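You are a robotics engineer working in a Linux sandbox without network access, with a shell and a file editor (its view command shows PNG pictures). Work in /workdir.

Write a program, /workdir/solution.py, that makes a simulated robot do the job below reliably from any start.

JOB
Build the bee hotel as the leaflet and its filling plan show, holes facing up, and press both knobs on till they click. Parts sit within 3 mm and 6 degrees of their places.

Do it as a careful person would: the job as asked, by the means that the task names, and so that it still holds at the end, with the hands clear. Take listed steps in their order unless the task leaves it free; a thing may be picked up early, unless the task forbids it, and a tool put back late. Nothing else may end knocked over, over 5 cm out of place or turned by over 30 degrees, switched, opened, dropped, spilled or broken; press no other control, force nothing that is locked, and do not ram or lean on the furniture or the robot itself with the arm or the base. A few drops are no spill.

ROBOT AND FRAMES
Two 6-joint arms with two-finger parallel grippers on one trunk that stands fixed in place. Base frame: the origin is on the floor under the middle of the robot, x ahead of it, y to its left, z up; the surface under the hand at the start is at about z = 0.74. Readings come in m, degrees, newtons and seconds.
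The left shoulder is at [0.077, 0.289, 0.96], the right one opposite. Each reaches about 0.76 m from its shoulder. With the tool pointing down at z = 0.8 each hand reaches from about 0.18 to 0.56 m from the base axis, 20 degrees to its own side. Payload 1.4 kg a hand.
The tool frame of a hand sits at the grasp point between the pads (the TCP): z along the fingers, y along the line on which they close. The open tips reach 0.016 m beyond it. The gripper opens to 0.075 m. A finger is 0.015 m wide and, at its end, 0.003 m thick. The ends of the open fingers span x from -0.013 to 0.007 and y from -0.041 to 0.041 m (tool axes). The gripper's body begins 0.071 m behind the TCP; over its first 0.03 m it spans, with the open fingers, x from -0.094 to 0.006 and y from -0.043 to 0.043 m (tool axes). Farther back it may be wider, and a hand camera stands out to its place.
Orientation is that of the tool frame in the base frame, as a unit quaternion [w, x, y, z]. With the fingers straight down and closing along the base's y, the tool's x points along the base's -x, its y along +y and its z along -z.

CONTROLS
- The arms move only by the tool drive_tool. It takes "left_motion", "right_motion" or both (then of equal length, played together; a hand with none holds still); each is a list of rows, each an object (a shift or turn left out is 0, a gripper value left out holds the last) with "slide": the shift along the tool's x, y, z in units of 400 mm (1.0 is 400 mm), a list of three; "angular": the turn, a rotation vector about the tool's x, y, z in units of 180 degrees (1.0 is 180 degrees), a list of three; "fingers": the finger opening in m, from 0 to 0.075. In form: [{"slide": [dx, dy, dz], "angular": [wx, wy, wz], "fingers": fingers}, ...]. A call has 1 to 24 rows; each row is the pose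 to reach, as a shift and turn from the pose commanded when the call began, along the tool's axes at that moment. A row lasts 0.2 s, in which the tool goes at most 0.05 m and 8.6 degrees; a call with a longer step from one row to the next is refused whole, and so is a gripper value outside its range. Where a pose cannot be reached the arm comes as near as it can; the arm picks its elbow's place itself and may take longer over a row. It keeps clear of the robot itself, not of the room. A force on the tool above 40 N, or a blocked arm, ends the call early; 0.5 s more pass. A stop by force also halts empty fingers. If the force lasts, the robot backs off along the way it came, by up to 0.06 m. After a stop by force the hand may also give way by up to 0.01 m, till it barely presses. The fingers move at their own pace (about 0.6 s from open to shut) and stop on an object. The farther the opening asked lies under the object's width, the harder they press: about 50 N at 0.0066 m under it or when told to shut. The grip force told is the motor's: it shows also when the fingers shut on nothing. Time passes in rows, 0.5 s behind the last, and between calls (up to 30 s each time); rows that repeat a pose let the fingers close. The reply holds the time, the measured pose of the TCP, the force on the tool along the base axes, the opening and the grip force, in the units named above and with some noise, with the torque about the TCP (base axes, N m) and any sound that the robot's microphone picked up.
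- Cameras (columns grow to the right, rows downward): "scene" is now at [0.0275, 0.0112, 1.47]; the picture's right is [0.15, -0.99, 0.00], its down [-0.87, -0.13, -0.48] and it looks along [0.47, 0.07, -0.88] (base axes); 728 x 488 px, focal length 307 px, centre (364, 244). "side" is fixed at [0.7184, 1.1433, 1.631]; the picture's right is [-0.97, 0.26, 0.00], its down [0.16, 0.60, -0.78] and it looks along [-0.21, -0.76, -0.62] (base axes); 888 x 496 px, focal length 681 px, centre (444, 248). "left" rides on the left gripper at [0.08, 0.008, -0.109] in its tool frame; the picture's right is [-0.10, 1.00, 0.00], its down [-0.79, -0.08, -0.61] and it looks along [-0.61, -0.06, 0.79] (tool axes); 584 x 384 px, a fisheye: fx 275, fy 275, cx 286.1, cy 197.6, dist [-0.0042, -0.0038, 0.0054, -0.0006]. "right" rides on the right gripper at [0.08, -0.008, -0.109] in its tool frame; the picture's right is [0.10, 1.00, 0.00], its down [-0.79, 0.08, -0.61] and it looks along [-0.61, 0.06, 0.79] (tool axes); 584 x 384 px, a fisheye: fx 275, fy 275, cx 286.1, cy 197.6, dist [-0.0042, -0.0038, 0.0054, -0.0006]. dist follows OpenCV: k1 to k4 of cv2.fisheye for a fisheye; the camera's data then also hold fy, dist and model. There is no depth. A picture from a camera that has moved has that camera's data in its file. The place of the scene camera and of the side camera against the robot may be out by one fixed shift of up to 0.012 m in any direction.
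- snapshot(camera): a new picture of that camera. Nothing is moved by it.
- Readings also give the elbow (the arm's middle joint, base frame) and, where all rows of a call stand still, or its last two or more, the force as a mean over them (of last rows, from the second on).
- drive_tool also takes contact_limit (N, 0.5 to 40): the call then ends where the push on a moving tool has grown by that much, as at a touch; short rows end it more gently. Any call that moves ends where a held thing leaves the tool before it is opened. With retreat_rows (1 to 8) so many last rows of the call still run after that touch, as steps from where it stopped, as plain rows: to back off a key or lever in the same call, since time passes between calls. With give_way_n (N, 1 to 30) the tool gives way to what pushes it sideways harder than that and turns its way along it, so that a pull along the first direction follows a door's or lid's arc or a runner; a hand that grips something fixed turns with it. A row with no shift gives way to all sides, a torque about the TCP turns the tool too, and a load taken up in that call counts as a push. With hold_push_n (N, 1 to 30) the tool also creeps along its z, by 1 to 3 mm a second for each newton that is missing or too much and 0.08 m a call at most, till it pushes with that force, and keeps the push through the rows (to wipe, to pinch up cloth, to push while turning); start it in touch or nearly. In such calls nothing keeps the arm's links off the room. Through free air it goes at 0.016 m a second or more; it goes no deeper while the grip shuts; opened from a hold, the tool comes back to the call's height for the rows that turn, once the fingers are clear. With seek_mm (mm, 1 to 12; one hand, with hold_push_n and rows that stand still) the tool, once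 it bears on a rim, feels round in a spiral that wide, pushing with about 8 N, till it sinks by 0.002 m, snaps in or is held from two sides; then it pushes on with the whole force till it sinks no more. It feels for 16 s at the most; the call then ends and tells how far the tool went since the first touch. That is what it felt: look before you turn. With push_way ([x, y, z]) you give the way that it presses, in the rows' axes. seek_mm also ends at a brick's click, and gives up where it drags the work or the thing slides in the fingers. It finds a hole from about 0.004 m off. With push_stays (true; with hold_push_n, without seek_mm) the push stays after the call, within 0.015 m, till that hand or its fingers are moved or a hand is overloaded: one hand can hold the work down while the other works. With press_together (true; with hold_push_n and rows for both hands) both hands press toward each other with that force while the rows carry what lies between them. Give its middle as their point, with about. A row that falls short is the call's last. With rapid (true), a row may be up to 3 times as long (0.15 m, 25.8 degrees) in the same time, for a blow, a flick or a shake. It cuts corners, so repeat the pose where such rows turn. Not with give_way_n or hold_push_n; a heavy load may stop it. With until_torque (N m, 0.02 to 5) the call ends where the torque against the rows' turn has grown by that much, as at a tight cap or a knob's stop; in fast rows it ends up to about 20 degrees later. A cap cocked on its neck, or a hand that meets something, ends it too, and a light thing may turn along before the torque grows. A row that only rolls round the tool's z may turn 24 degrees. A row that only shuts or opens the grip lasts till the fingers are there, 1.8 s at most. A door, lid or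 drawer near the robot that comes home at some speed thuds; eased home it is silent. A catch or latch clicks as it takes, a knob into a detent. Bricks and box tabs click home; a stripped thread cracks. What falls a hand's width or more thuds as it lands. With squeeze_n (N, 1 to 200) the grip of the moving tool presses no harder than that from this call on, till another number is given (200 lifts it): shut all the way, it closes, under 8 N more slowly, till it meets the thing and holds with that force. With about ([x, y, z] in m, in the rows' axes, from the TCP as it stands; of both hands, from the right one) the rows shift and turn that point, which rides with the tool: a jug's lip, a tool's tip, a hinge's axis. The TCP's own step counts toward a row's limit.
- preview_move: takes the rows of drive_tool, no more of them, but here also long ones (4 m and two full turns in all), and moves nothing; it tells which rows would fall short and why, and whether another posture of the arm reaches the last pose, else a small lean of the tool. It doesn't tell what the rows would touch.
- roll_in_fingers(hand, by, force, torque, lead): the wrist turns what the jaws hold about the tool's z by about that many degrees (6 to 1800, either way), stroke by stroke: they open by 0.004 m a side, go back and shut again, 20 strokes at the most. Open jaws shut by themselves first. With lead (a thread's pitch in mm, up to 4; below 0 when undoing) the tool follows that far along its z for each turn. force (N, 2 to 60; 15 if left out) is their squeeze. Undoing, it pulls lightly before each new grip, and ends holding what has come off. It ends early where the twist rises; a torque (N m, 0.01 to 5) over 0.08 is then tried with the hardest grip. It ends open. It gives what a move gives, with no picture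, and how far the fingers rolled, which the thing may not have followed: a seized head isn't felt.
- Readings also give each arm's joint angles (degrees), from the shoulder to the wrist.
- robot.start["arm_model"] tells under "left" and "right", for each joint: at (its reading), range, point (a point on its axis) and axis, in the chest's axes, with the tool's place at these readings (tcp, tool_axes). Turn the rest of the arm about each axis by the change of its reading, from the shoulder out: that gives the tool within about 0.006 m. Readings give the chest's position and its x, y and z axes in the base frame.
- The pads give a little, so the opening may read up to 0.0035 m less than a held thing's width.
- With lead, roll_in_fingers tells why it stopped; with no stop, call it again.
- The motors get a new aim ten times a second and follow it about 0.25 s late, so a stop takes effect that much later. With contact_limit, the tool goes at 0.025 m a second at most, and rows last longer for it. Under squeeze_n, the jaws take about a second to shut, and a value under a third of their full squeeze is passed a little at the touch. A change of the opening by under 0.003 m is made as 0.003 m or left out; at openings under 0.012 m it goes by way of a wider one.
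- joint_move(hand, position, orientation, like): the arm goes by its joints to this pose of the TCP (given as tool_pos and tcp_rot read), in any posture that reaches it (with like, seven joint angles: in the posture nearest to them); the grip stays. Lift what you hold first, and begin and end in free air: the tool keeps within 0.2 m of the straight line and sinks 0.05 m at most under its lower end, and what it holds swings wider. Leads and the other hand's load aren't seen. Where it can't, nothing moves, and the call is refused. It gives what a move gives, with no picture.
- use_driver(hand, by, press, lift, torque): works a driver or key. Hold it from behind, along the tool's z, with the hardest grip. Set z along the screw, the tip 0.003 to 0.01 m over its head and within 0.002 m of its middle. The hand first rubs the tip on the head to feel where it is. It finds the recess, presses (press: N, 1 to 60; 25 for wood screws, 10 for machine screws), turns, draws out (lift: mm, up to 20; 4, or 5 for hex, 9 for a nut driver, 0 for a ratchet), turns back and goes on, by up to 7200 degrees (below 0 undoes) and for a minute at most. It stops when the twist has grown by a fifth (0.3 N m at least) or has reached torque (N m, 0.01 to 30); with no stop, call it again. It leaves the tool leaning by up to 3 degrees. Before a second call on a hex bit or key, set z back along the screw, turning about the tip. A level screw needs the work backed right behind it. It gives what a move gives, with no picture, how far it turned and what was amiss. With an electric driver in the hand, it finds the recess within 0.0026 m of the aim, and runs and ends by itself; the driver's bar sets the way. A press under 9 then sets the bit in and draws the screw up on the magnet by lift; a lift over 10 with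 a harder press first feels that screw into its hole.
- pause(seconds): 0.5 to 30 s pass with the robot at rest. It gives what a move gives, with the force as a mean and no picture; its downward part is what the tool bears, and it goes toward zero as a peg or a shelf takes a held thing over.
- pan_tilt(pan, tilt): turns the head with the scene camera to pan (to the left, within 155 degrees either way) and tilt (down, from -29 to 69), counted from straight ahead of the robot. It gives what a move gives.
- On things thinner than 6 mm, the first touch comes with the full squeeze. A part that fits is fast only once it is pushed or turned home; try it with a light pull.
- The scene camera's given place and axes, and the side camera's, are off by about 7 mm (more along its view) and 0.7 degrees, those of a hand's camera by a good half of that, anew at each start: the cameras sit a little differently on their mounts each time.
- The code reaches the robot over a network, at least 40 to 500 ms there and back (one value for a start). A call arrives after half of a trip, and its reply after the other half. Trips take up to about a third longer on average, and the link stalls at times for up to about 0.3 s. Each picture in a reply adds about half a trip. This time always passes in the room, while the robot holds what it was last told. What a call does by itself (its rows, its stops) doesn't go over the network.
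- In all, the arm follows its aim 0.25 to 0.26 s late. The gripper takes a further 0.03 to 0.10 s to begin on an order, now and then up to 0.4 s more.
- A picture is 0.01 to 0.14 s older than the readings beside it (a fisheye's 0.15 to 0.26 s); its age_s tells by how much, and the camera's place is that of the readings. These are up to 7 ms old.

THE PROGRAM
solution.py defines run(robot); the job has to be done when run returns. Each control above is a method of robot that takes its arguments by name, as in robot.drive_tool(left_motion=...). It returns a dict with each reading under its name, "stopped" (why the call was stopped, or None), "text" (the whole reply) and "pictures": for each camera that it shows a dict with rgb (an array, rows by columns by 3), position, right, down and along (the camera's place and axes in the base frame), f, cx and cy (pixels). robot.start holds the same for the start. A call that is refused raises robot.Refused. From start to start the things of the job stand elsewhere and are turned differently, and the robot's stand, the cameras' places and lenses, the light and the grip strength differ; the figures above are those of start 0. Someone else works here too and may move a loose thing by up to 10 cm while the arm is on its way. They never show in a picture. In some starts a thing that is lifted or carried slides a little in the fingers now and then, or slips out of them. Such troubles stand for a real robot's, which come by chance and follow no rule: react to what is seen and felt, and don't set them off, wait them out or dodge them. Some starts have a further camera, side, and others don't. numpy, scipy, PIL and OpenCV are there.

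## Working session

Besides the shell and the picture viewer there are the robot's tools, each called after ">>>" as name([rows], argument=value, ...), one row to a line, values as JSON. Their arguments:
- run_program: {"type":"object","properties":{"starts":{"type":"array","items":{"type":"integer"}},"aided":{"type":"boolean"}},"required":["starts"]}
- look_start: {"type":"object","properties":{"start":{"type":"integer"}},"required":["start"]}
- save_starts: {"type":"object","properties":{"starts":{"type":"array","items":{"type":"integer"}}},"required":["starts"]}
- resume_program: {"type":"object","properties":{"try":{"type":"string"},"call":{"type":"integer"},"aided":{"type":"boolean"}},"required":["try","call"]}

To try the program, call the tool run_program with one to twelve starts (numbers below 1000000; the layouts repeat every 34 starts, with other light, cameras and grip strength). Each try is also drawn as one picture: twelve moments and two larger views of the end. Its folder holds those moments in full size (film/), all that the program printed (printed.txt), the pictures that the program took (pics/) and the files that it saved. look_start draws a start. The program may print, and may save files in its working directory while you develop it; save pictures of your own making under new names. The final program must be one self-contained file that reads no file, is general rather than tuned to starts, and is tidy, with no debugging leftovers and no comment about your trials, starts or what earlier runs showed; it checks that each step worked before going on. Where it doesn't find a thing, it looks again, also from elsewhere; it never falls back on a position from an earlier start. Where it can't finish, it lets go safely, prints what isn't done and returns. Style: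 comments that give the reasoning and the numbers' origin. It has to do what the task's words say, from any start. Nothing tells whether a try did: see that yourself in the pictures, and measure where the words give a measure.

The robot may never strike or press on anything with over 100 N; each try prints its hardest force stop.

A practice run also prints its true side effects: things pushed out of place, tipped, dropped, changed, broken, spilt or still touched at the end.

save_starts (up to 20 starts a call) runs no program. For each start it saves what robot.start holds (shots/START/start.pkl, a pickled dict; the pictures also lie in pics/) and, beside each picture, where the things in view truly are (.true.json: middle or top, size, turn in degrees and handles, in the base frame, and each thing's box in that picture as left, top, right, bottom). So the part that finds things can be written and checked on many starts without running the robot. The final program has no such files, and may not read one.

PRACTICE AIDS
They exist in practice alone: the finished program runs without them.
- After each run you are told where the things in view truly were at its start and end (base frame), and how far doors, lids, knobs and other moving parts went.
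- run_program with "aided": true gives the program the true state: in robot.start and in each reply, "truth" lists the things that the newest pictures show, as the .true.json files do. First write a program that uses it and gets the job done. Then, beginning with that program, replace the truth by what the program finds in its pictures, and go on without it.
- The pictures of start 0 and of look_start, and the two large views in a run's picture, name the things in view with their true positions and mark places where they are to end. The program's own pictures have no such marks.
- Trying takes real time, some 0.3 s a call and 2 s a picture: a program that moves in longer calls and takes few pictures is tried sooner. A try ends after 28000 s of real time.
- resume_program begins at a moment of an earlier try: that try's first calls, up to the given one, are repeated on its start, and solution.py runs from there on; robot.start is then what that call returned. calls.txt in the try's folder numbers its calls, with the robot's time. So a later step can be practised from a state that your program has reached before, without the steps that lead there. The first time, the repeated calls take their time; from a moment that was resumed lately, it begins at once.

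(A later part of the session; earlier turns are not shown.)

View /workdir/tmp/m1.png

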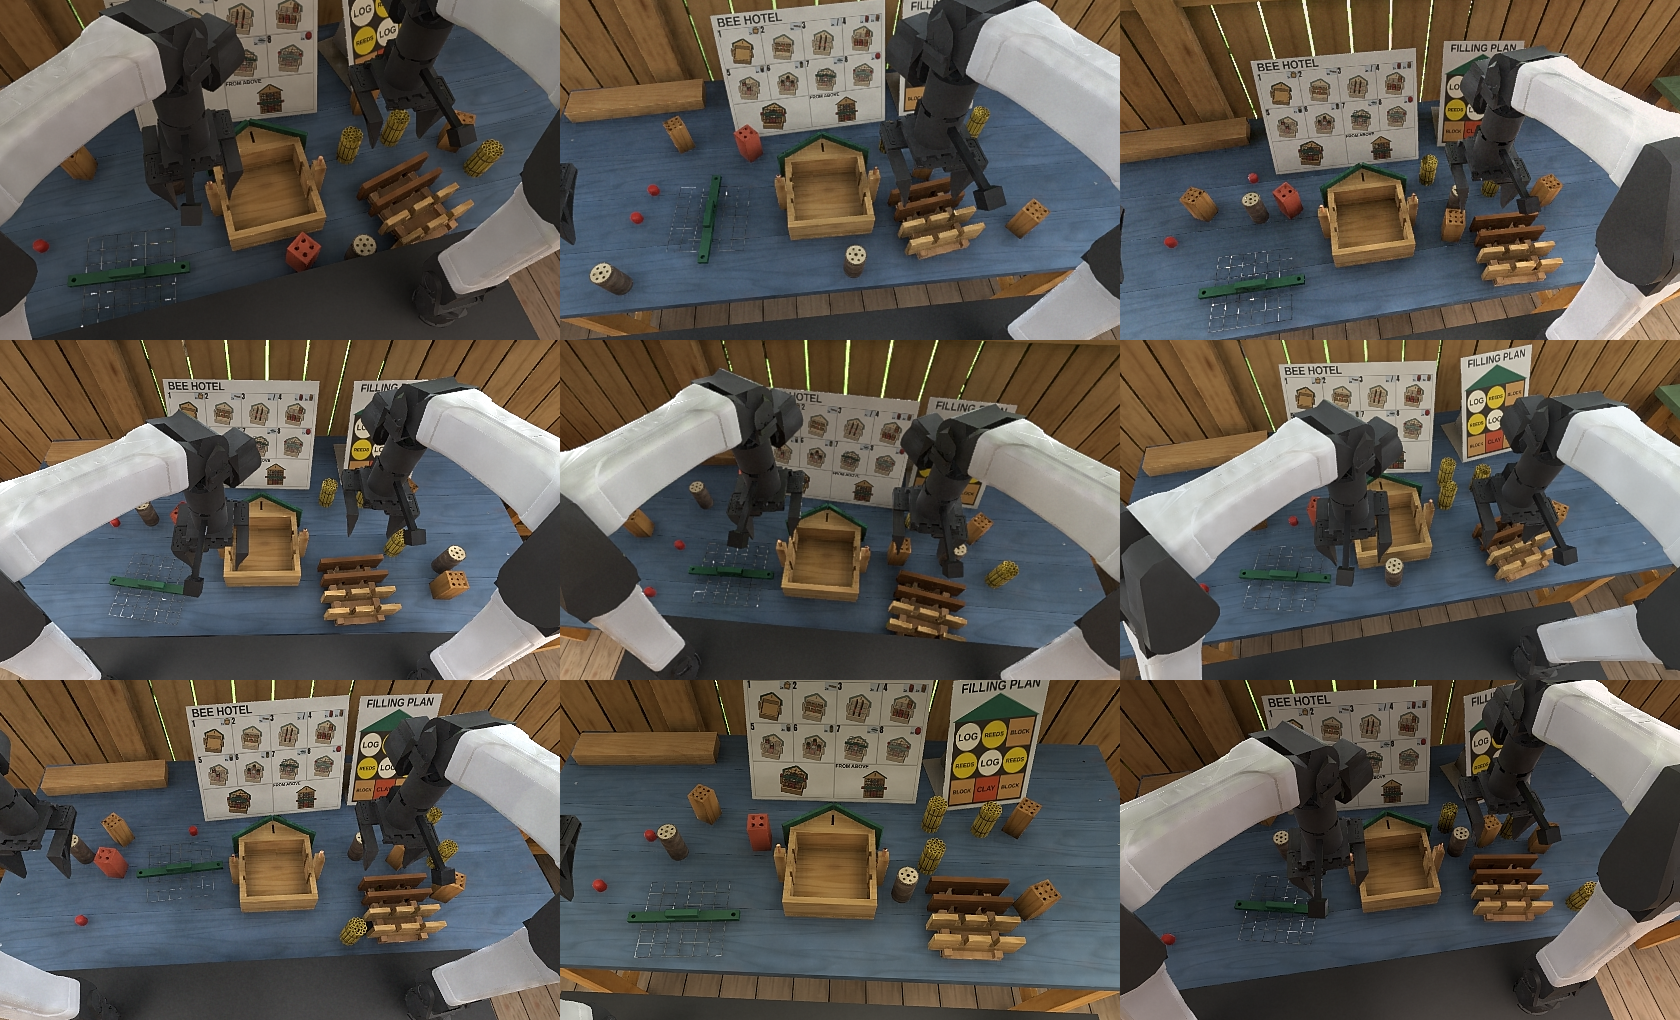

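View /workdir/tmp/m2.png

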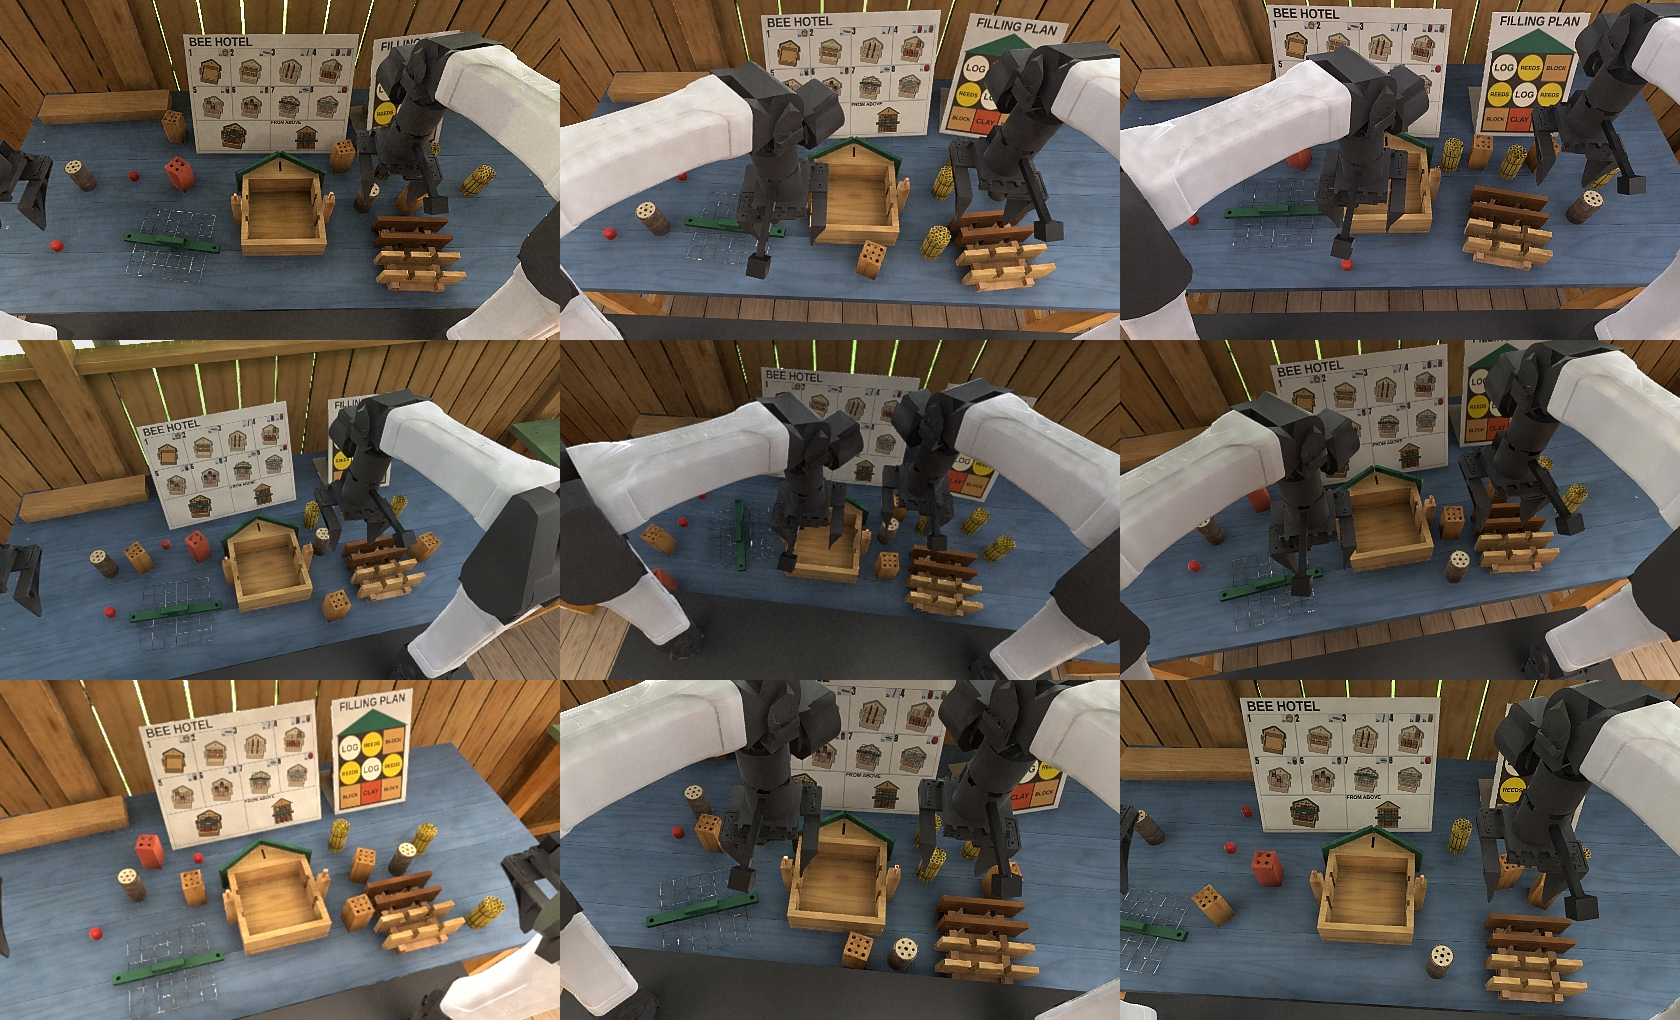

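```bash
cd /workdir; mkdir -p dev; cat > dev/base0.py <<'E'
import numpy as np, cv2, pickle, time
from scipy.spatial.transform import Rotation as Rot

def qmat(q): return Rot.from_quat([q[1],q[2],q[3],q[0]]).as_matrix()
def mquat(R):
    x,y,z,w=Rot.from_matrix(R).as_quat(); return [float(w),float(x),float(y),float(z)]
def rz(d): return Rot.from_euler('z',d,degrees=True).as_matrix()
def ry(d): return Rot.from_euler('y',d,degrees=True).as_matrix()
def rx(d): return Rot.from_euler('x',d,degrees=True).as_matrix()
DOWN=np.diag([-1.,1,-1])
def down(yaw=0,pitch=0): return rz(yaw)@ry(-pitch)@DOWN

class Bot:
    def __init__(s,robot):
        s.r=robot; s.last=robot.start; s.log=[]
        s.cmd={h:s.pose(h) for h in('left','right')}
        s.note('start',robot.start)
    def note(s,tag,rep):
        d={k:v for k,v in rep.items() if k not in('pictures',)}
        d['pics']={c:{k:v for k,v in p.items()} for c,p in rep.get('pictures',{}).items()}
        d['tag']=tag; d['cmd']={h:(s.cmd[h][0].copy(),s.cmd[h][1].copy()) for h in s.cmd}
        s.log.append(d)
    def save(s): pickle.dump(s.log,open('log.pkl','wb'))
    def pose(s,h): return np.array(s.last[h+'_tool_pos']),qmat(s.last[h+'_tcp_rot'])
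    def go(s,h,p,R=None,fingers=None,step=0.04,turn=7,hold=0,**kw):
        p0,R0=s.cmd[h]; p=np.array(p,float); R=R0 if R is None else R
        rv=Rot.from_matrix(R0.T@R).as_rotvec(degrees=True)
        n=max(1,int(np.ceil(max(np.linalg.norm(p-p0)/step,np.linalg.norm(rv)/turn))))
        way=[(p0+(p-p0)*k/n,R0@Rot.from_rotvec(rv*k/n,degrees=True).as_matrix()) for k in range(1,n+1)]+[(p,R)]*hold
        for i in range(0,len(way),24):
            p0,R0=s.cmd[h]; rows=[]
            for q,Q in way[i:i+24]:
                row={'slide':(R0.T@(q-p0)/0.4).tolist(),'angular':(Rot.from_matrix(R0.T@Q).as_rotvec()/np.pi).tolist()}
                if fingers is not None: row['fingers']=fingers
                rows.append(row)
            s.last=s.r.drive_tool(**{h+'_motion':rows},**kw); s.cmd[h]=(q,Q); s.note('go',s.last)
            if s.last['stopped']: print('STOP',s.last['text']); break
        return s.last
    def jm(s,h,p,R,**kw):
        s.last=s.r.joint_move(hand=h,position=list(map(float,p)),orientation=mquat(R),**kw); s.cmd[h]=(np.array(p,float),R); s.note('jm',s.last); return s.last
    def snap(s,c):
        rep=s.r.snapshot(camera=c); 
        s.note('snap',rep); return rep
    def pause(s,t):
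        s.last=s.r.pause(seconds=t); s.note('pause',s.last); return s.last
    def show(s,h):
        p,R=s.pose(h); q,Q=s.cmd[h]
        print(h,'t',s.last['time'],'cmd',q.round(4),'err mm',((p-q)*1000).round(1),'rot',Rot.from_matrix(R@Q.T).as_rotvec(degrees=True).round(2),'F',s.last[h+'_wrist_force'],'w',s.last[h+'_width'],'q',s.last[h+'_joint angles'])
E
cat dev/base0.py > solution.py; cat >> solution.py <<'E'

def run(robot):
    b=Bot(robot)
    try:
        r=b.go('left',[0.40,0.12,1.05],down(0,20)); print(r['text']); print(r.keys(), r['pictures'].keys()); b.show('left')
        r=b.snap('left'); print(r['text']); print(r.keys())
        for y in (0.10,0.0,-0.10):
            for z in (1.0,0.91):
                b.go('left',[0.60,y,z],down(0,25),hold=2); b.show('left')
                b.snap('left')
        b.go('left',[0.45,0.0,1.0],down(0,0),hold=2); b.show('left')
        r=robot.preview_move(left_motion=[{'slide':[-1,0,0]}]); print(r)
        r=b.pause(1); print(r['text'])
    finally:
        b.save()
E
```

```text
(no output)
```

>>> run_program(starts=[16], aided=true)

```text
start 16: the program ran to its end; ended at 19 s after 17 calls; force stops 0; side effects: none; picture: runs/004_start16/film.png
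truly, at the start (base frame, m): long divider middle [0.306, -0.29, 0.776], turned -90.0 degrees; short divider middle [0.392, -0.29, 0.776], turned -90.0 degrees; long divider middle [0.349, -0.29, 0.776], turned -90.0 degrees; short divider middle [0.435, -0.29, 0.776], turned -90.0 degrees; drilled block middle [0.622, -0.444, 0.782], turned -38.0 degrees; clay block middle [0.553, 0.167, 0.782], turned -176.0 degrees; drilled block middle [0.402, -0.427, 0.782], turned -66.0 degrees; reed bundle middle [0.614, -0.36, 0.782], turned -151.0 degrees; drilled log middle [0.428, -0.157, 0.783], turned 75.0 degrees; reed bundle middle [0.503, -0.221, 0.782], turned 16.0 degrees; drilled log middle [0.517, 0.361, 0.783], turned -175.0 degrees; reed bundle middle [0.623, -0.24, 0.782], turned -134.0 degrees; drilled block middle [0.632, 0.31, 0.782], turned -115.0 degrees; bird guard middle [0.353, 0.31, 0.754], turned -86.0 degrees; red knob middle [0.56, 0.439, 0.751], turned -99.0 degrees; red knob middle [0.418, 0.514, 0.751], turned 160.0 degrees
truly, at the end (base frame, m): long divider middle [0.306, -0.29, 0.776], turned -90.0 degrees; short divider middle [0.392, -0.29, 0.776], turned -90.0 degrees; long divider middle [0.349, -0.29, 0.776], turned -90.0 degrees; short divider middle [0.435, -0.29, 0.776], turned -90.0 degrees; drilled block middle [0.622, -0.444, 0.782], turned -38.0 degrees; clay block middle [0.553, 0.167, 0.782], turned -176.0 degrees; drilled block middle [0.402, -0.427, 0.782], turned -66.0 degrees; reed bundle middle [0.614, -0.36, 0.782], turned -151.0 degrees; drilled log middle [0.428, -0.157, 0.783], turned 75.0 degrees; reed bundle middle [0.503, -0.221, 0.782], turned 16.0 degrees; drilled log middle [0.517, 0.361, 0.783], turned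 -175.0 degrees; reed bundle middle [0.623, -0.24, 0.782], turned -134.0 degrees; drilled block middle [0.632, 0.31, 0.782], turned -115.0 degrees; bird guard middle [0.353, 0.31, 0.754], turned -86.0 degrees; red knob middle [0.56, 0.439, 0.751], turned -99.0 degrees; red knob middle [0.418, 0.514, 0.751], turned 160.0 degrees
'centre': [0.622, -0.444, 0.782], 'size': [0.044, 0.044, 0.085], 'yaw': -38.0, 'tilt': 0, 'foot_top_z': [0.74, 0.825]}, {'name': 'clay block', 'centre': [0.553, 0.167, 0.782], 'size': [0.044, 0.044, 0.085], 'yaw': -176.0, 'tilt': 0, 'foot_top_z': [0.74, 0.825]}, {'name': 'drilled block', 'centre': [0.402, -0.427, 0.782], 'size': [0.044, 0.044, 0.085], 'yaw': -66.0, 'tilt': 0, 'foot_top_z': [0.74, 0.825]}, {'name': 'reed bundle', 'centre': [0.614, -0.36, 0.782], 'size': [0.044, 0.044, 0.085], 'yaw': -151.0, 'tilt': 0, 'foot_top_z': [0.74, 0.825]}, {'name': 'drilled log', 'centre': [0.428, -0.157, 0.783], 'size': [0.043, 0.043, 0.085], 'yaw': 75.0, 'tilt': 0, 'foot_top_z': [0.74, 0.825]}, {'name': 'reed bundle', 'centre': [0.503, -0.221, 0.782], 'size': [0.044, 0.044, 0.085], 'yaw': 16.0, 'tilt': 0, 'foot_top_z': [0.74, 0.825]}, {'name': 'drilled log', 'centre': [0.517, 0.361, 0.783], 'size': [0.043, 0.043, 0.085], 'yaw': -175.0, 'tilt': 0, 'foot_top_z': [0.74, 0.825]}, {'name': 'reed bundle', 'centre': [0.623, -0.24, 0.782], 'size': [0.044, 0.044, 0.085], 'yaw': -134.0, 'tilt': 0, 'foot_top_z': [0.74, 0.825]}, {'name': 'drilled block', 'centre': [0.632, 0.31, 0.782], 'size': [0.044, 0.044, 0.085], 'yaw': -115.0, 'tilt': 0, 'foot_top_z': [0.74, 0.825]}, {'name': 'bird guard', 'centre': [0.353, 0.31, 0.754], 'size': [0.236, 0.178, 0.028], 'yaw': -86.0, 'tilt': 0, 'foot_top_z': [0.74, 0.768]}, {'name': 'red knob', 'centre': [0.56, 0.439, 0.751], 'size':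 [0.024, 0.024, 0.023], 'yaw': -99.0, 'tilt': 0, 'foot_top_z': [0.74, 0.763]}, {'name': 'red knob', 'centre': [0.418, 0.514, 0.751], 'size': [0.024, 0.024, 0.023], 'yaw': 160.0, 'tilt': 0, 'foot_top_z': [0.74, 0.763]}], 'pictures': {}}
time: 19.1
left_tool_pos: [0.3554, 0.0983, 0.9362]
left_tcp_rot: [-0.016, 0.0, 1.0, 0.003]
left_wrist_force: [3.2, -1.9, -0.1]
left_mean force: [3.87, -2.72, 0.0]
left_torque: [0.03, -0.11, 0.07]
left_width: 0.075
left_grip_force: 0.1
left_joint angles: [30.5, 29.5, 0.0, 77.6, 74.6, 89.4, 30.5]
left_elbow: [0.1889, 0.2239, 1.1901]
right_tool_pos: [0.2431, -0.4869, 1.0205]
right_tcp_rot: [0.003, 0.002, 1.0, -0.004]
right_wrist_force: [0.8, 0.1, -0.2]
right_mean force: [0.17, 0.01, 0.15]
right_torque: [0.02, 0.0, -0.03]
right_width: 0.075
right_grip_force: 0.1
right_joint angles: [-39.4, 4.9, 0.0, 90.3, 84.3, 90.2, -39.1]
right_elbow: [0.093, -0.327, 1.223]
chest position: [0.0, 0.0, 0.9599]
chest axes: [[1.0, 0.0, 0.0], [0.0, 1.0, 0.0], [0.0, 0.0, 1.0]]
head pan, tilt: [2.7, 60.2]
```

```bash
cd /workdir/runs/004_start16; ls . pics film; cut -c1-330 printed.txt | grep -v -E '^(right_|chest|head)' | head -60; cat calls.txt | cut -c1-200
```

```text
.:
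calls.txt
film
film.png
log.pkl
pics
printed.txt
solution.py

film:
00_0s.png
01_0s.png
02_7s.png
03_7s.png
04_7s.png
05_12s.png
06_12s.png
07_17s.png
08_17s.png
09_17s.png
10_19s.png
11_19s.png

pics:
000_left.json
000_left.png
000_right.json
000_right.png
000_scene.json
000_scene.png
000_side.json
000_side.png
002_left.json
002_left.png
004_left.json
004_left.png
007_left.json
007_left.png
009_left.json
009_left.png
011_left.json
011_left.png
014_left.json
014_left.png
016_left.json
016_left.png
time: 2.5
left_tool_pos: [0.3992, 0.1185, 1.0498]
left_tcp_rot: [0.176, -0.001, 0.984, -0.005]
left_wrist_force: [-3.9, 2.4, -3.2]
left_torque: [-0.06, 0.05, -0.09]
left_width: 0.075
left_grip_force: 0.0
left_joint angles: [29.1, 19.4, 0.0, 65.2, 77.1, 99.3, 27.7]
left_elbow: [0.1538, 0.2469, 1.209]
left joints allow a turn about the tool's z of: [150.0, -90.0]
dict_keys(['stopped', 'text', 'time', 'left_tool_pos', 'left_tcp_rot', 'left_wrist_force', 'left_torque', 'left_width', 'left_grip_force', 'left_joint angles', 'left_elbow', 'right_tool_pos', 'right_tcp_rot', 'right_wrist_force', 'right_torque', 'right_width', 'right_grip_force', 'right_joint angles', 'right_elbow', "left joints
left t 2.5 cmd [0.4  0.12 1.05] err mm [-0.8 -1.5 -0.2] rot [-0.58 -0.28  0.01] F [-3.9, 2.4, -3.2] w 0.075 q [29.1, 19.4, 0.0, 65.2, 77.1, 99.3, 27.7]
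taken
dict_keys(['stopped', 'text', 'taken', 'truth', 'pictures'])
left t 4.5 cmd [0.6 0.1 1. ] err mm [-89.    8.3  28. ] rot [-0.7   0.76 -0.04] F [-5.3, 1.1, -0.6] w 0.075 q [24.1, 51.5, 0.0, 18.0, 88.0, 99.0, 22.4]
left t 6.6 cmd [0.6  0.1  0.91] err mm [-94.8   9.1  14.6] rot [ 0.25  2.85 -0.06] F [7.7, -4.3, 2.2] w 0.075 q [24.4, 39.3, 0.0, 64.4, 56.1, 99.2, 22.6]
left t 8.4 cmd [0.6 0.  1. ] err mm [-93.6  50.   -9. ] rot [-0.98  1.21 -0.34] F [-4.0, 2.3, -0.8] w 0.075 q [30.5, 56.1, 0.0, 18.7, 83.9, 100.8, 28.3]
left t 10.5 cmd [0.6  0.   0.91] err mm [-97.   52.  -25.3] rot [ 0.19  3.32 -0.31] F [8.3, -5.0, 0.4] w 0.075 q [30.5, 47.4, 0.0, 59.4, 54.4, 100.9, 28.3]
left t 12.3 cmd [ 0.6 -0.1  1. ] err mm [-94.8 100.2 -51.9] rot [-1.54  0.63 -0.46] F [0.3, 0.6, 1.3] w 0.075 q [35.3, 62.3, 0.0, 17.1, 79.3, 102.5, 32.9]
left t 14.4 cmd [ 0.6  -0.1   0.91] err mm [-102.7  104.7  -73.7] rot [ 0.32  3.32 -0.4 ] F [8.4, -5.8, 0.0] w 0.075 q [35.4, 55.7, 0.0, 55.1, 51.3, 102.5, 33.0]
left t 17.1 cmd [0.45 0.   1.  ] err mm [-94.6  98.3 -63.8] rot [0.34 1.83 0.  ] F [3.6, -3.3, 0.7] w 0.075 q [30.5, 29.5, 0.0, 77.6, 74.6, 89.4, 30.5]
{'stopped': None, 'text': 'left hand would fall short: row 1 (row 1: joint 4 at its end (1 is at the shoulder); short by 0.32 m and 0.0 degrees; no clear posture reaches the last pose from here)', 'left hand would fall short': 'row 1 (row 1: joint 4 at its end (1 is at the shoulder); short by 0.32 m and 0.0 degrees; no clear pos
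time: 19.1
left_tool_pos: [0.3554, 0.0983, 0.9362]
left_tcp_rot: [-0.016, 0.0, 1.0, 0.003]
left_wrist_force: [3.2, -1.9, -0.1]
left_mean force: [3.87, -2.72, 0.0]
left_torque: [0.03, -0.11, 0.07]
left_width: 0.075
left_grip_force: 0.1
left_joint angles: [30.5, 29.5, 0.0, 77.6, 74.6, 89.4, 30.5]
left_elbow: [0.1889, 0.2239, 1.1901]
1 2.5 s drive_tool
2 2.8 s snapshot
3 4.5 s drive_tool
4 4.7 s snapshot
5 6.6 s drive_tool
6 6.9 s snapshot
7 8.4 s drive_tool
8 8.6 s snapshot
9 10.5 s drive_tool
10 10.8 s snapshot
11 12.3 s drive_tool
12 12.5 s snapshot
13 14.4 s drive_tool
14 14.7 s snapshot
15 17.1 s drive_tool
16 17.4 s preview_move
17 19.1 s pause
```

```bash
cd /workdir; python3 - <<'E'
import cv2, numpy as np
ims=[cv2.imread(f'runs/004_start16/pics/{n:03d}_left.png')[::-1,::-1] for n in (2,4,7,9,11,14)]
cv2.imwrite('tmp/a.png',np.vstack([np.hstack(ims[:3]),np.hstack(ims[3:])]))
E
```

```text
(no output)
```

View /workdir/tmp/a.png

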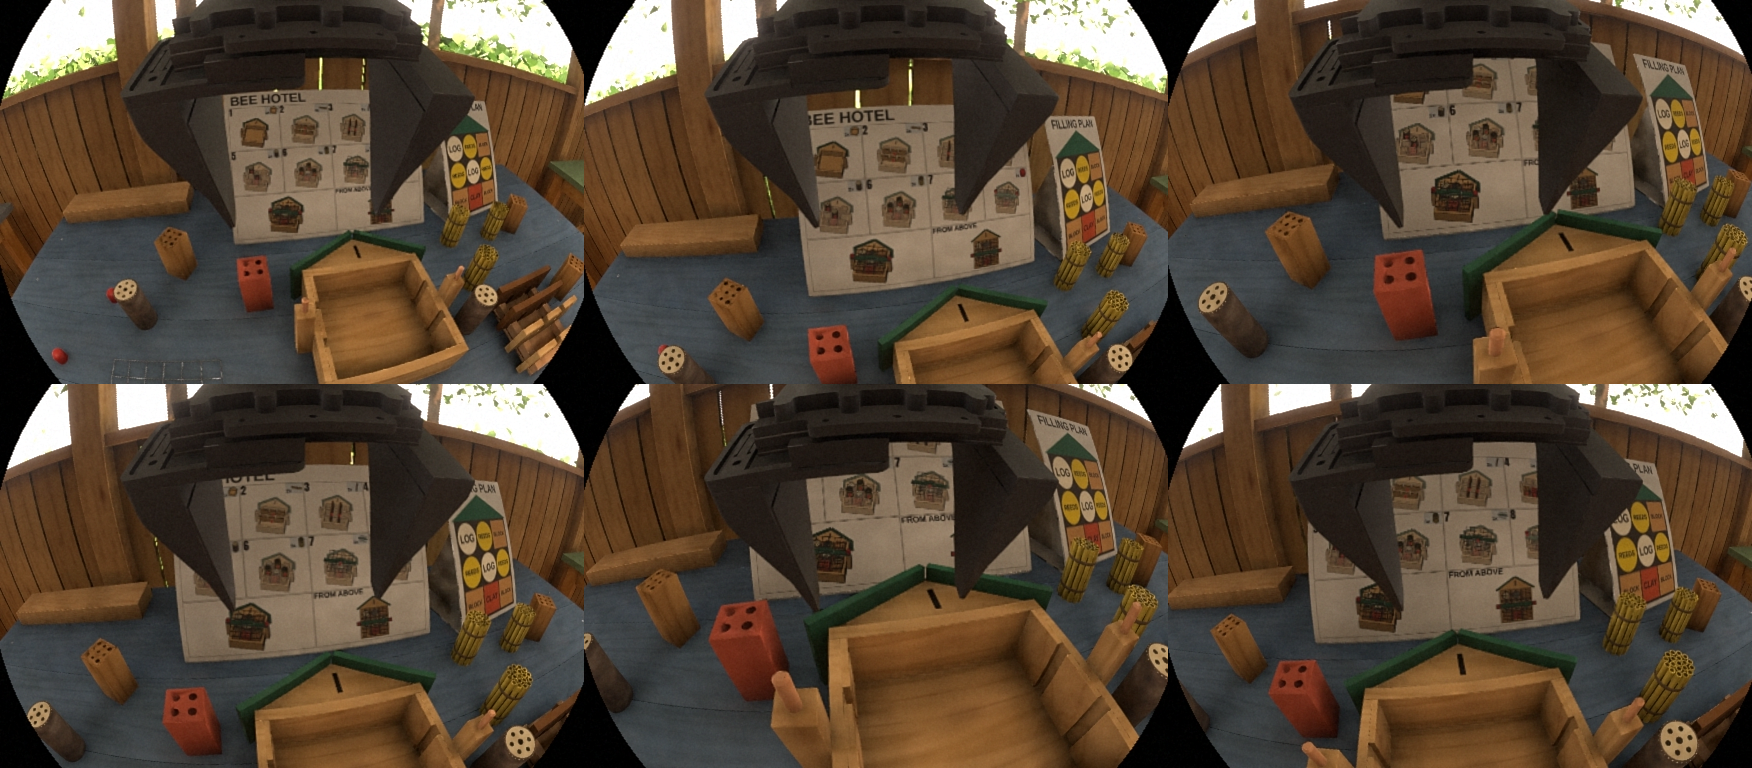

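```bash
cd /workdir; cat > dev/kin0.py <<'E'
class Kin:
    def __init__(s,model,chest=(0,0,0.96)):
        use=[0,1,3,4,5,6]
        s.at=np.radians(np.array(model['at'])[use]); s.lo,s.hi=np.radians(np.array(model['range'])[use]).T
        s.pt=np.array(model['point'])[use]+chest
        a=np.array(model['axis'])[use]; s.ax=a/np.linalg.norm(a,axis=1,keepdims=True)
        s.tcp=np.array(model['tcp'])+chest
        u,_,v=np.linalg.svd(np.array(model['tool_axes']).T); s.R=u@v
        s.K=[np.array([[0,-z,y],[z,0,-x],[-y,x,0]]) for x,y,z in s.ax]
    def fk(s,q,full=False):
        R=np.eye(3);t=np.zeros(3);P=[];A=[]
        for i in range(6):
            P.append(R@s.pt[i]+t);A.append(R@s.ax[i])
            d=q[i]-s.at[i];K=s.K[i];Q=np.eye(3)+np.sin(d)*K+(1-np.cos(d))*K@K
            t=t+R@(s.pt[i]-Q@s.pt[i]);R=R@Q
        p=R@s.tcp+t
        if not full: return p,R@s.R
        P=np.array(P);A=np.array(A)
        return p,R@s.R,np.vstack([np.cross(A,p-P).T,A.T]),P
    def ik(s,p,R,q=None,margin=0.03):
        q=s.at.copy() if q is None else q.copy()
        for it in range(60):
            p0,R0,J,_=s.fk(q,True)
            e=np.r_[p-p0,0.2*Rot.from_matrix(R@R0.T).as_rotvec()]
            if np.linalg.norm(e)<2e-4: return q
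            J[3:]*=0.2
            d=np.linalg.solve(J.T@J+1e-5*np.eye(6),J.T@e)
            q=np.clip(q+d*min(1,0.4/np.abs(d).max()),s.lo+margin,s.hi-margin)
        return None
E
cat > tmp/t.py <<'E'
exec(open('dev/base0.py').read());exec(open('dev/kin0.py').read())
d=pickle.load(open('shots/16/start.pkl','rb'))
k=Kin(d['arm_model']['left'])
for e in pickle.load(open('runs/004_start16/log.pkl','rb')):
    if 'left_tool_pos' in e:
        q=np.radians(np.array(e['left_joint angles'])[[0,1,3,4,5,6]]); p,R=k.fk(q)
        print(((p-e['left_tool_pos'])*1000).round(1), Rot.from_matrix(R@qmat(e['left_tcp_rot']).T).as_rotvec(degrees=True).round(2))
# max reach radially by pitch, z
for z in (0.75,0.81,0.87,0.92,0.97):
    out=[]
    for pitch in (0,10,20,30,45,60,75,90):
        q=None;best=0;mn=None
        for x in np.arange(0.12,1.0,0.005):
            r=k.ik(np.array([x,0.3,z]),down(0,pitch),q)
            if r is not None: q=r;best=x; mn=mn or x
        out.append(f'{pitch}:{mn-0.06:.2f}-{best-0.06:.3f}')
    print(z,*out)
import json,glob
for s in range(34):
    th={}
    for f in glob.glob(f'shots/{s}/pics/*.true.json'):
        for t in json.load(open(f))['things']: th[(t['name'],tuple(t['centre']))]=t
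    o=[]
    for (n,c),t in th.items():
        r=min(np.hypot(c[0]-.06,c[1]-.3),np.hypot(c[0]-.06,c[1]+.3))
        if r>0.5 or r<0.2: o.append(f"{n.split()[-1]} {r:.3f}")
        if n=='bird guard': g=f"guard {c[:2]} {t['yaw']}"
    print(s,g,*o)
E
python3 tmp/t.py
```

```text
[-0.2  0.  -0.2] [-0.1   0.13 -0.03]
[0.2 0.2 0.5] [ 0.   -0.16 -0.01]
[-0.1  0.3  0.2] [-0.01  0.11 -0.03]
[ 0.1 -0.3 -0.1] [ 0.08  0.04 -0.03]
[-0.4 -0.4 -0.5] [-0.08  0.05 -0.06]
[-0.4 -0.1 -0.3] [ 0.1   0.05 -0.02]
[ 0.2 -0.1  0.2] [-0.06 -0.11  0.06]
[ 0.  -0.1  0.3] [-0.01 -0.03  0.04]
[-0.2 -0.2  0. ] [-0.   -0.06  0.01]
[-0.2 -0.2  0. ] [-0.   -0.06  0.01]
0.75 0:0.07-0.490 10:0.11-0.530 20:0.15-0.575 30:0.20-0.615 45:0.26-0.675 60:0.33-0.720 75:0.48-0.745 90:0.59-0.745
0.81 0:0.06-0.480 10:0.06-0.525 20:0.08-0.565 30:0.15-0.610 45:0.24-0.670 60:0.30-0.720 75:0.42-0.755 90:0.57-0.765
0.87 0:0.06-0.465 10:0.06-0.510 20:0.06-0.550 30:0.06-0.595 45:0.13-0.660 60:0.27-0.715 75:0.34-0.755 90:0.52-0.770
0.92 0:0.06-0.435 10:0.06-0.490 20:0.06-0.535 30:0.06-0.580 45:0.11-0.645 60:0.18-0.705 75:0.31-0.750 90:0.44-0.775
0.97 0:0.06-0.385 10:0.06-0.455 20:0.06-0.510 30:0.06-0.555 45:0.06-0.630 60:0.15-0.690 75:0.21-0.740 90:0.34-0.770
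0 guard (0.372, 0.339) -94.0 block 0.535 block 0.500 knob 0.187
1 guard (0.369, 0.217) -90.0 log 0.505
2 guard (0.284, 0.128) -90.0 block 0.504 knob 0.524 knob 0.177
3 guard (0.351, 0.149) 90.0 block 0.519 bundle 0.509 log 0.530 bundle 0.532 log 0.636 block 0.634
4 guard (0.33, 0.255) -92.0 block 0.530 bundle 0.527 block 0.585
5 guard (0.363, 0.364) -84.0 block 0.561 log 0.563 bundle 0.586 log 0.631
6 guard (0.306, 0.319) -93.0 block 0.544
7 guard (0.34, 0.216) -98.0 divider 0.190 bundle 0.540 bundle 0.547
8 guard (0.41, 0.297) -101.0 block 0.527 bundle 0.569 log 0.600 knob 0.523 knob 0.590
9 guard (0.268, 0.201) -97.0 divider 0.174 log 0.143
10 guard (0.444, 0.235) -4.0 block 0.593 bundle 0.606 bundle 0.546 bundle 0.560 block 0.617
11 guard (0.346, 0.237) -90.0 block 0.512 bundle 0.559 bundle 0.538 block 0.517 knob 0.612
12 guard (0.317, 0.287) -99.0 divider 0.183 block 0.536 bundle 0.540 bundle 0.526 block 0.636 knob 0.520
13 guard (0.317, 0.302) -89.0 divider 0.162 divider 0.195 block 0.543 log 0.504
14 guard (0.375, 0.186) 77.0 block 0.521 block 0.632 bundle 0.522 log 0.577 bundle 0.554 knob 0.502
15 guard (0.45, 0.212) -86.0 divider 0.184 bundle 0.529 bundle 0.192 block 0.511 knob 0.531
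16 guard (0.353, 0.31) -86.0 block 0.580 block 0.511 bundle 0.557 bundle 0.566 block 0.572 knob 0.519
17 guard (0.356, 0.197) -102.0 block 0.518 block 0.593 knob 0.542
18 guard (0.35, 0.217) -99.0 divider 0.192 block 0.523 bundle 0.530 block 0.631
19 guard (0.396, 0.223) -96.0 block 0.535 block 0.530 bundle 0.563 block 0.628
20 guard (0.421, 0.264) -89.0 block 0.513 block 0.504 log 0.503 bundle 0.511 block 0.572
21 guard (0.35, 0.157) -93.0 block 0.504 bundle 0.524 bundle 0.517 knob 0.521
22 guard (0.377, 0.3) -163.0 divider 0.174 block 0.198 log 0.543
23 guard (0.368, 0.184) -85.0 block 0.553 bundle 0.535 bundle 0.577 block 0.670 knob 0.658
24 guard (0.327, 0.11) -90.0 block 0.589 bundle 0.505 block 0.507 knob 0.614
25 guard (0.285, 0.284) -70.0 divider 0.146 divider 0.189
26 guard (0.319, 0.55) -97.0 divider 0.174 log 0.577 bundle 0.536 knob 0.595
27 guard (0.293, 0.318) -94.0 divider 0.164
28 guard (0.347, 0.286) -95.0 divider 0.196 block 0.532 log 0.533 bundle 0.502 knob 0.527
29 guard (0.414, 0.161) -88.0 block 0.548 block 0.544 bundle 0.590 log 0.564 block 0.528 knob 0.543
30 guard (0.431, 0.308) -91.0 block 0.602 log 0.527 log 0.551 bundle 0.546 knob 0.582
31 guard (0.411, 0.297) -90.0 block 0.597 bundle 0.516 log 0.537 log 0.585
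32 guard (0.339, 0.224) -111.0 divider 0.188 block 0.529 block 0.532 log 0.520
33 guard (0.36, 0.205) -94.0 block 0.504 bundle 0.605 bundle 0.597 block 0.516
```

```bash
cd /workdir; cat > dev/cam0.py <<'E'
class Cam:
    def __init__(s,d):
        s.p=np.array(d['position'],float); M=np.array([d['right'],d['down'],d['along']],float).T
        u,_,v=np.linalg.svd(M); s.R=u@v
        s.f=d['f'];s.fy=d.get('fy',s.f);s.c=np.array([d['cx'],d['cy']]);s.k=np.array(d['dist']) if 'dist' in d else None
        s.fish=d.get('model')=='fisheye'; s.rgb=d.get('rgb')
    def proj(s,P):
        X=(np.asarray(P,float)-s.p)@s.R
        if not s.fish: return X[...,:2]/X[...,2:]*[s.f,s.fy]+s.c
        r=np.hypot(X[...,0],X[...,1])+1e-12;t=np.arctan2(r,X[...,2]);t2=t*t;k=s.k
        td=t*(1+t2*(k[0]+t2*(k[1]+t2*(k[2]+t2*k[3]))))
        return X[...,:2]*(td/r)[...,None]*[s.f,s.fy]+s.c
    def ray(s,uv):
        x=(np.asarray(uv,float)-s.c)/[s.f,s.fy]
        if not s.fish: d=np.concatenate([x,np.ones_like(x[...,:1])],-1)
        else:
            td=np.linalg.norm(x,axis=-1)+1e-12;t=td.copy();k=s.k
            for _ in range(5):
                t2=t*t;t=td/(1+t2*(k[0]+t2*(k[1]+t2*(k[2]+t2*k[3]))))
            d=np.concatenate([x*(np.sin(t)/td)[...,None],np.cos(t)[...,None]],-1)
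        d=d@s.R.T; return d/np.linalg.norm(d,axis=-1,keepdims=True)
    def onz(s,uv,z):
        d=s.ray(uv); return s.p+d*((z-s.p[2])/d[...,2])[...,None]
def tri(cams,uvs):
    A=np.zeros((3,3));b=np.zeros(3)
    for c,uv in zip(cams,uvs):
        d=c.ray(uv);M=np.eye(3)-np.outer(d,d);A+=M;b+=M@c.p
    return np.linalg.solve(A,b)
E
cat > tmp/t.py <<'E'
exec(open('dev/base0.py').read());exec(open('dev/cam0.py').read())
d=pickle.load(open('shots/16/start.pkl','rb'))
for n,p in d['pictures'].items(): print(n,{k:v for k,v in p.items() if k!='rgb'})
a=d['pictures']['scene']['rgb'];b=d['pictures']['side']['rgb']
im=np.zeros((max(a.shape[0],b.shape[0]),a.shape[1]+b.shape[1],3),np.uint8);im[:a.shape[0],:a.shape[1]]=a;im[:b.shape[0],a.shape[1]:]=b
cv2.imwrite('tmp/a.png',im[...,::-1])
E
python3 tmp/t.py
```

```text
scene {'position': array([0.0304, 0.0035, 1.4719]), 'right': array([ 0.0465, -0.9989,  0.    ]), 'down': array([-0.8665, -0.0404, -0.4976]), 'along': array([ 0.497 ,  0.0232, -0.8674]), 'f': 374.7, 'cx': 364.0, 'cy': 244.0, 'age_s': 0.023}
right {'position': array([ 0.1615, -0.4935,  1.1311]), 'right': array([-0.0931,  0.9956, -0.0084]), 'down': array([0.7836, 0.0785, 0.6164]), 'along': array([ 0.6143,  0.0509, -0.7874]), 'f': 275.0, 'cx': 286.1, 'cy': 197.6, 'fy': 275.0, 'dist': array([-0.0042, -0.0038,  0.0054, -0.0006]), 'model': 'fisheye', 'age_s': 0.218}
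left {'position': array([0.2009, 0.4411, 1.0901]), 'right': array([0.0934, 0.9955, 0.0135]), 'down': array([ 0.7925, -0.0826,  0.6042]), 'along': array([ 0.6026, -0.0458, -0.7967]), 'f': 275.0, 'cx': 286.1, 'cy': 197.6, 'fy': 275.0, 'dist': array([-0.0042, -0.0038,  0.0054, -0.0006]), 'model': 'fisheye', 'age_s': 0.221}
side {'position': array([0.5376, 0.6505, 1.7355]), 'right': array([-0.9957,  0.0924,  0.    ]), 'down': array([ 0.0789,  0.8508, -0.5195]), 'along': array([-0.048 , -0.5172, -0.8545]), 'f': 462.3, 'cx': 444.0, 'cy': 248.0, 'age_s': 0.049}
```

View /workdir/tmp/a.png

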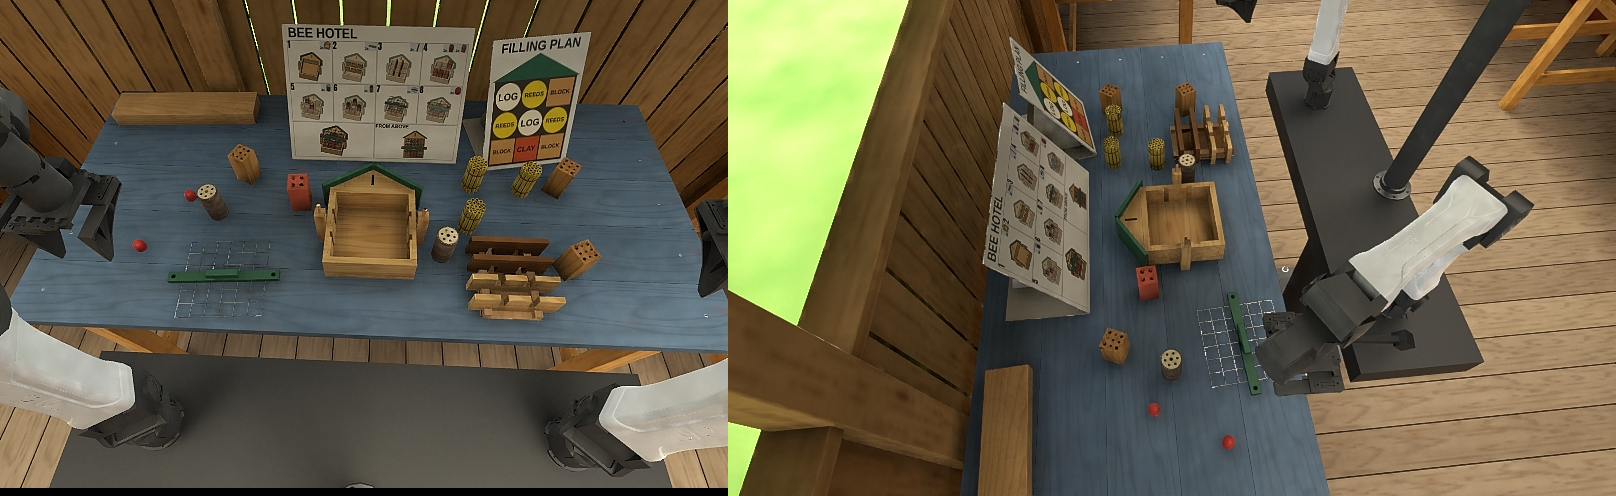

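```bash
cd /workdir; cat > tmp/t.py <<'E'
exec(open('dev/base0.py').read());exec(open('dev/cam0.py').read());exec(open('dev/kin0.py').read())
d=pickle.load(open('shots/16/start.pkl','rb'))
a=Cam(d['pictures']['scene']);b=Cam(d['pictures']['side'])
for u,v in [((282,25),(982,265)),((475,28),(1004,103)),((293,161),(1089,313)),((459,164),(1090,168))]:
    print(tri([a,b],[u,(v[0]-728,v[1])]).round(3))
for h in('left','right'):
  k=Kin(d['arm_model'][h])
  for y in (0.17,0.08,0,-0.08,-0.17):
    for z in (0.9,0.96,1.02):
      o=[]
      for pitch in (45,60,75):
        yaw=np.degrees(np.arctan2(y-(0.3 if h=='left' else -0.3),0.65))*0.7
        q=None;best=0
        for x in np.arange(0.4,1.0,0.005):
            r=k.ik(np.array([x,y,z]),down(yaw,pitch),q)
            if r is not None: q=r;best=x
        o.append(round(float(best),3))
      if (y>=0)==(h=='left'): print(h,y,z,o)
E
python3 tmp/t.py
```

```text
[0.839 0.217 1.006]
[ 0.837 -0.198  1.013]
[0.686 0.213 0.747]
[ 0.68  -0.207  0.766]
left 0.17 0.9 [0.7, 0.76, 0.8]
left 0.17 0.96 [0.68, 0.745, 0.795]
left 0.17 1.02 [0.645, 0.72, 0.775]
left 0.08 0.9 [0.675, 0.735, 0.78]
left 0.08 0.96 [0.65, 0.72, 0.77]
left 0.08 1.02 [0.62, 0.695, 0.755]
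left 0 0.9 [0.64, 0.705, 0.75]
left 0 0.96 [0.615, 0.685, 0.74]
left 0 1.02 [0.58, 0.66, 0.72]
right -0.08 0.9 [0.675, 0.735, 0.78]
right -0.08 0.96 [0.65, 0.72, 0.77]
right -0.08 1.02 [0.62, 0.695, 0.755]
right -0.17 0.9 [0.7, 0.76, 0.8]
right -0.17 0.96 [0.68, 0.745, 0.79]
right -0.17 1.02 [0.645, 0.72, 0.775]
```

```bash
cd /workdir; cat dev/base0.py dev/kin0.py dev/cam0.py > solution.py; cat >> solution.py <<'E'

def run(robot):
    b=Bot(robot)
    K={h:Kin(robot.start['arm_model'][h]) for h in('left','right')}
    def go(h,p,R,**kw):
        q=np.radians(np.array(b.last[h+'_joint angles'])[[0,1,3,4,5,6]])
        p=np.array(p,float)
        while K[h].ik(p,R,q) is None: p[0]-=0.005
        b.go(h,p,R,hold=2,**kw); b.show(h)
    try:
        for h,sg in(('left',1),('right',-1)):
            go(h,[0.5,0.25*sg,1.03],down(-10*sg,50))
            for y,z in ((0.16,0.975),(0.055,0.975),(0.055,0.90),(0.16,0.90)):
                go(h,[0.68+0.6*(z-0.74)-0.05,y*sg,z],down(-12*sg,62)); b.snap(h)
            go(h,[0.65,0.1*sg,0.95],down(-12*sg,40))
            go(h,[0.68,0.1*sg,0.875],down(-12*sg,40)); b.snap(h)
            go(h,[0.5,0.25*sg,1.03],down(-10*sg,50))
            go(h,[0.3,0.4*sg,1.0],down(0,0))
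    finally:
        b.save()
E
```

```text
(no output)
```

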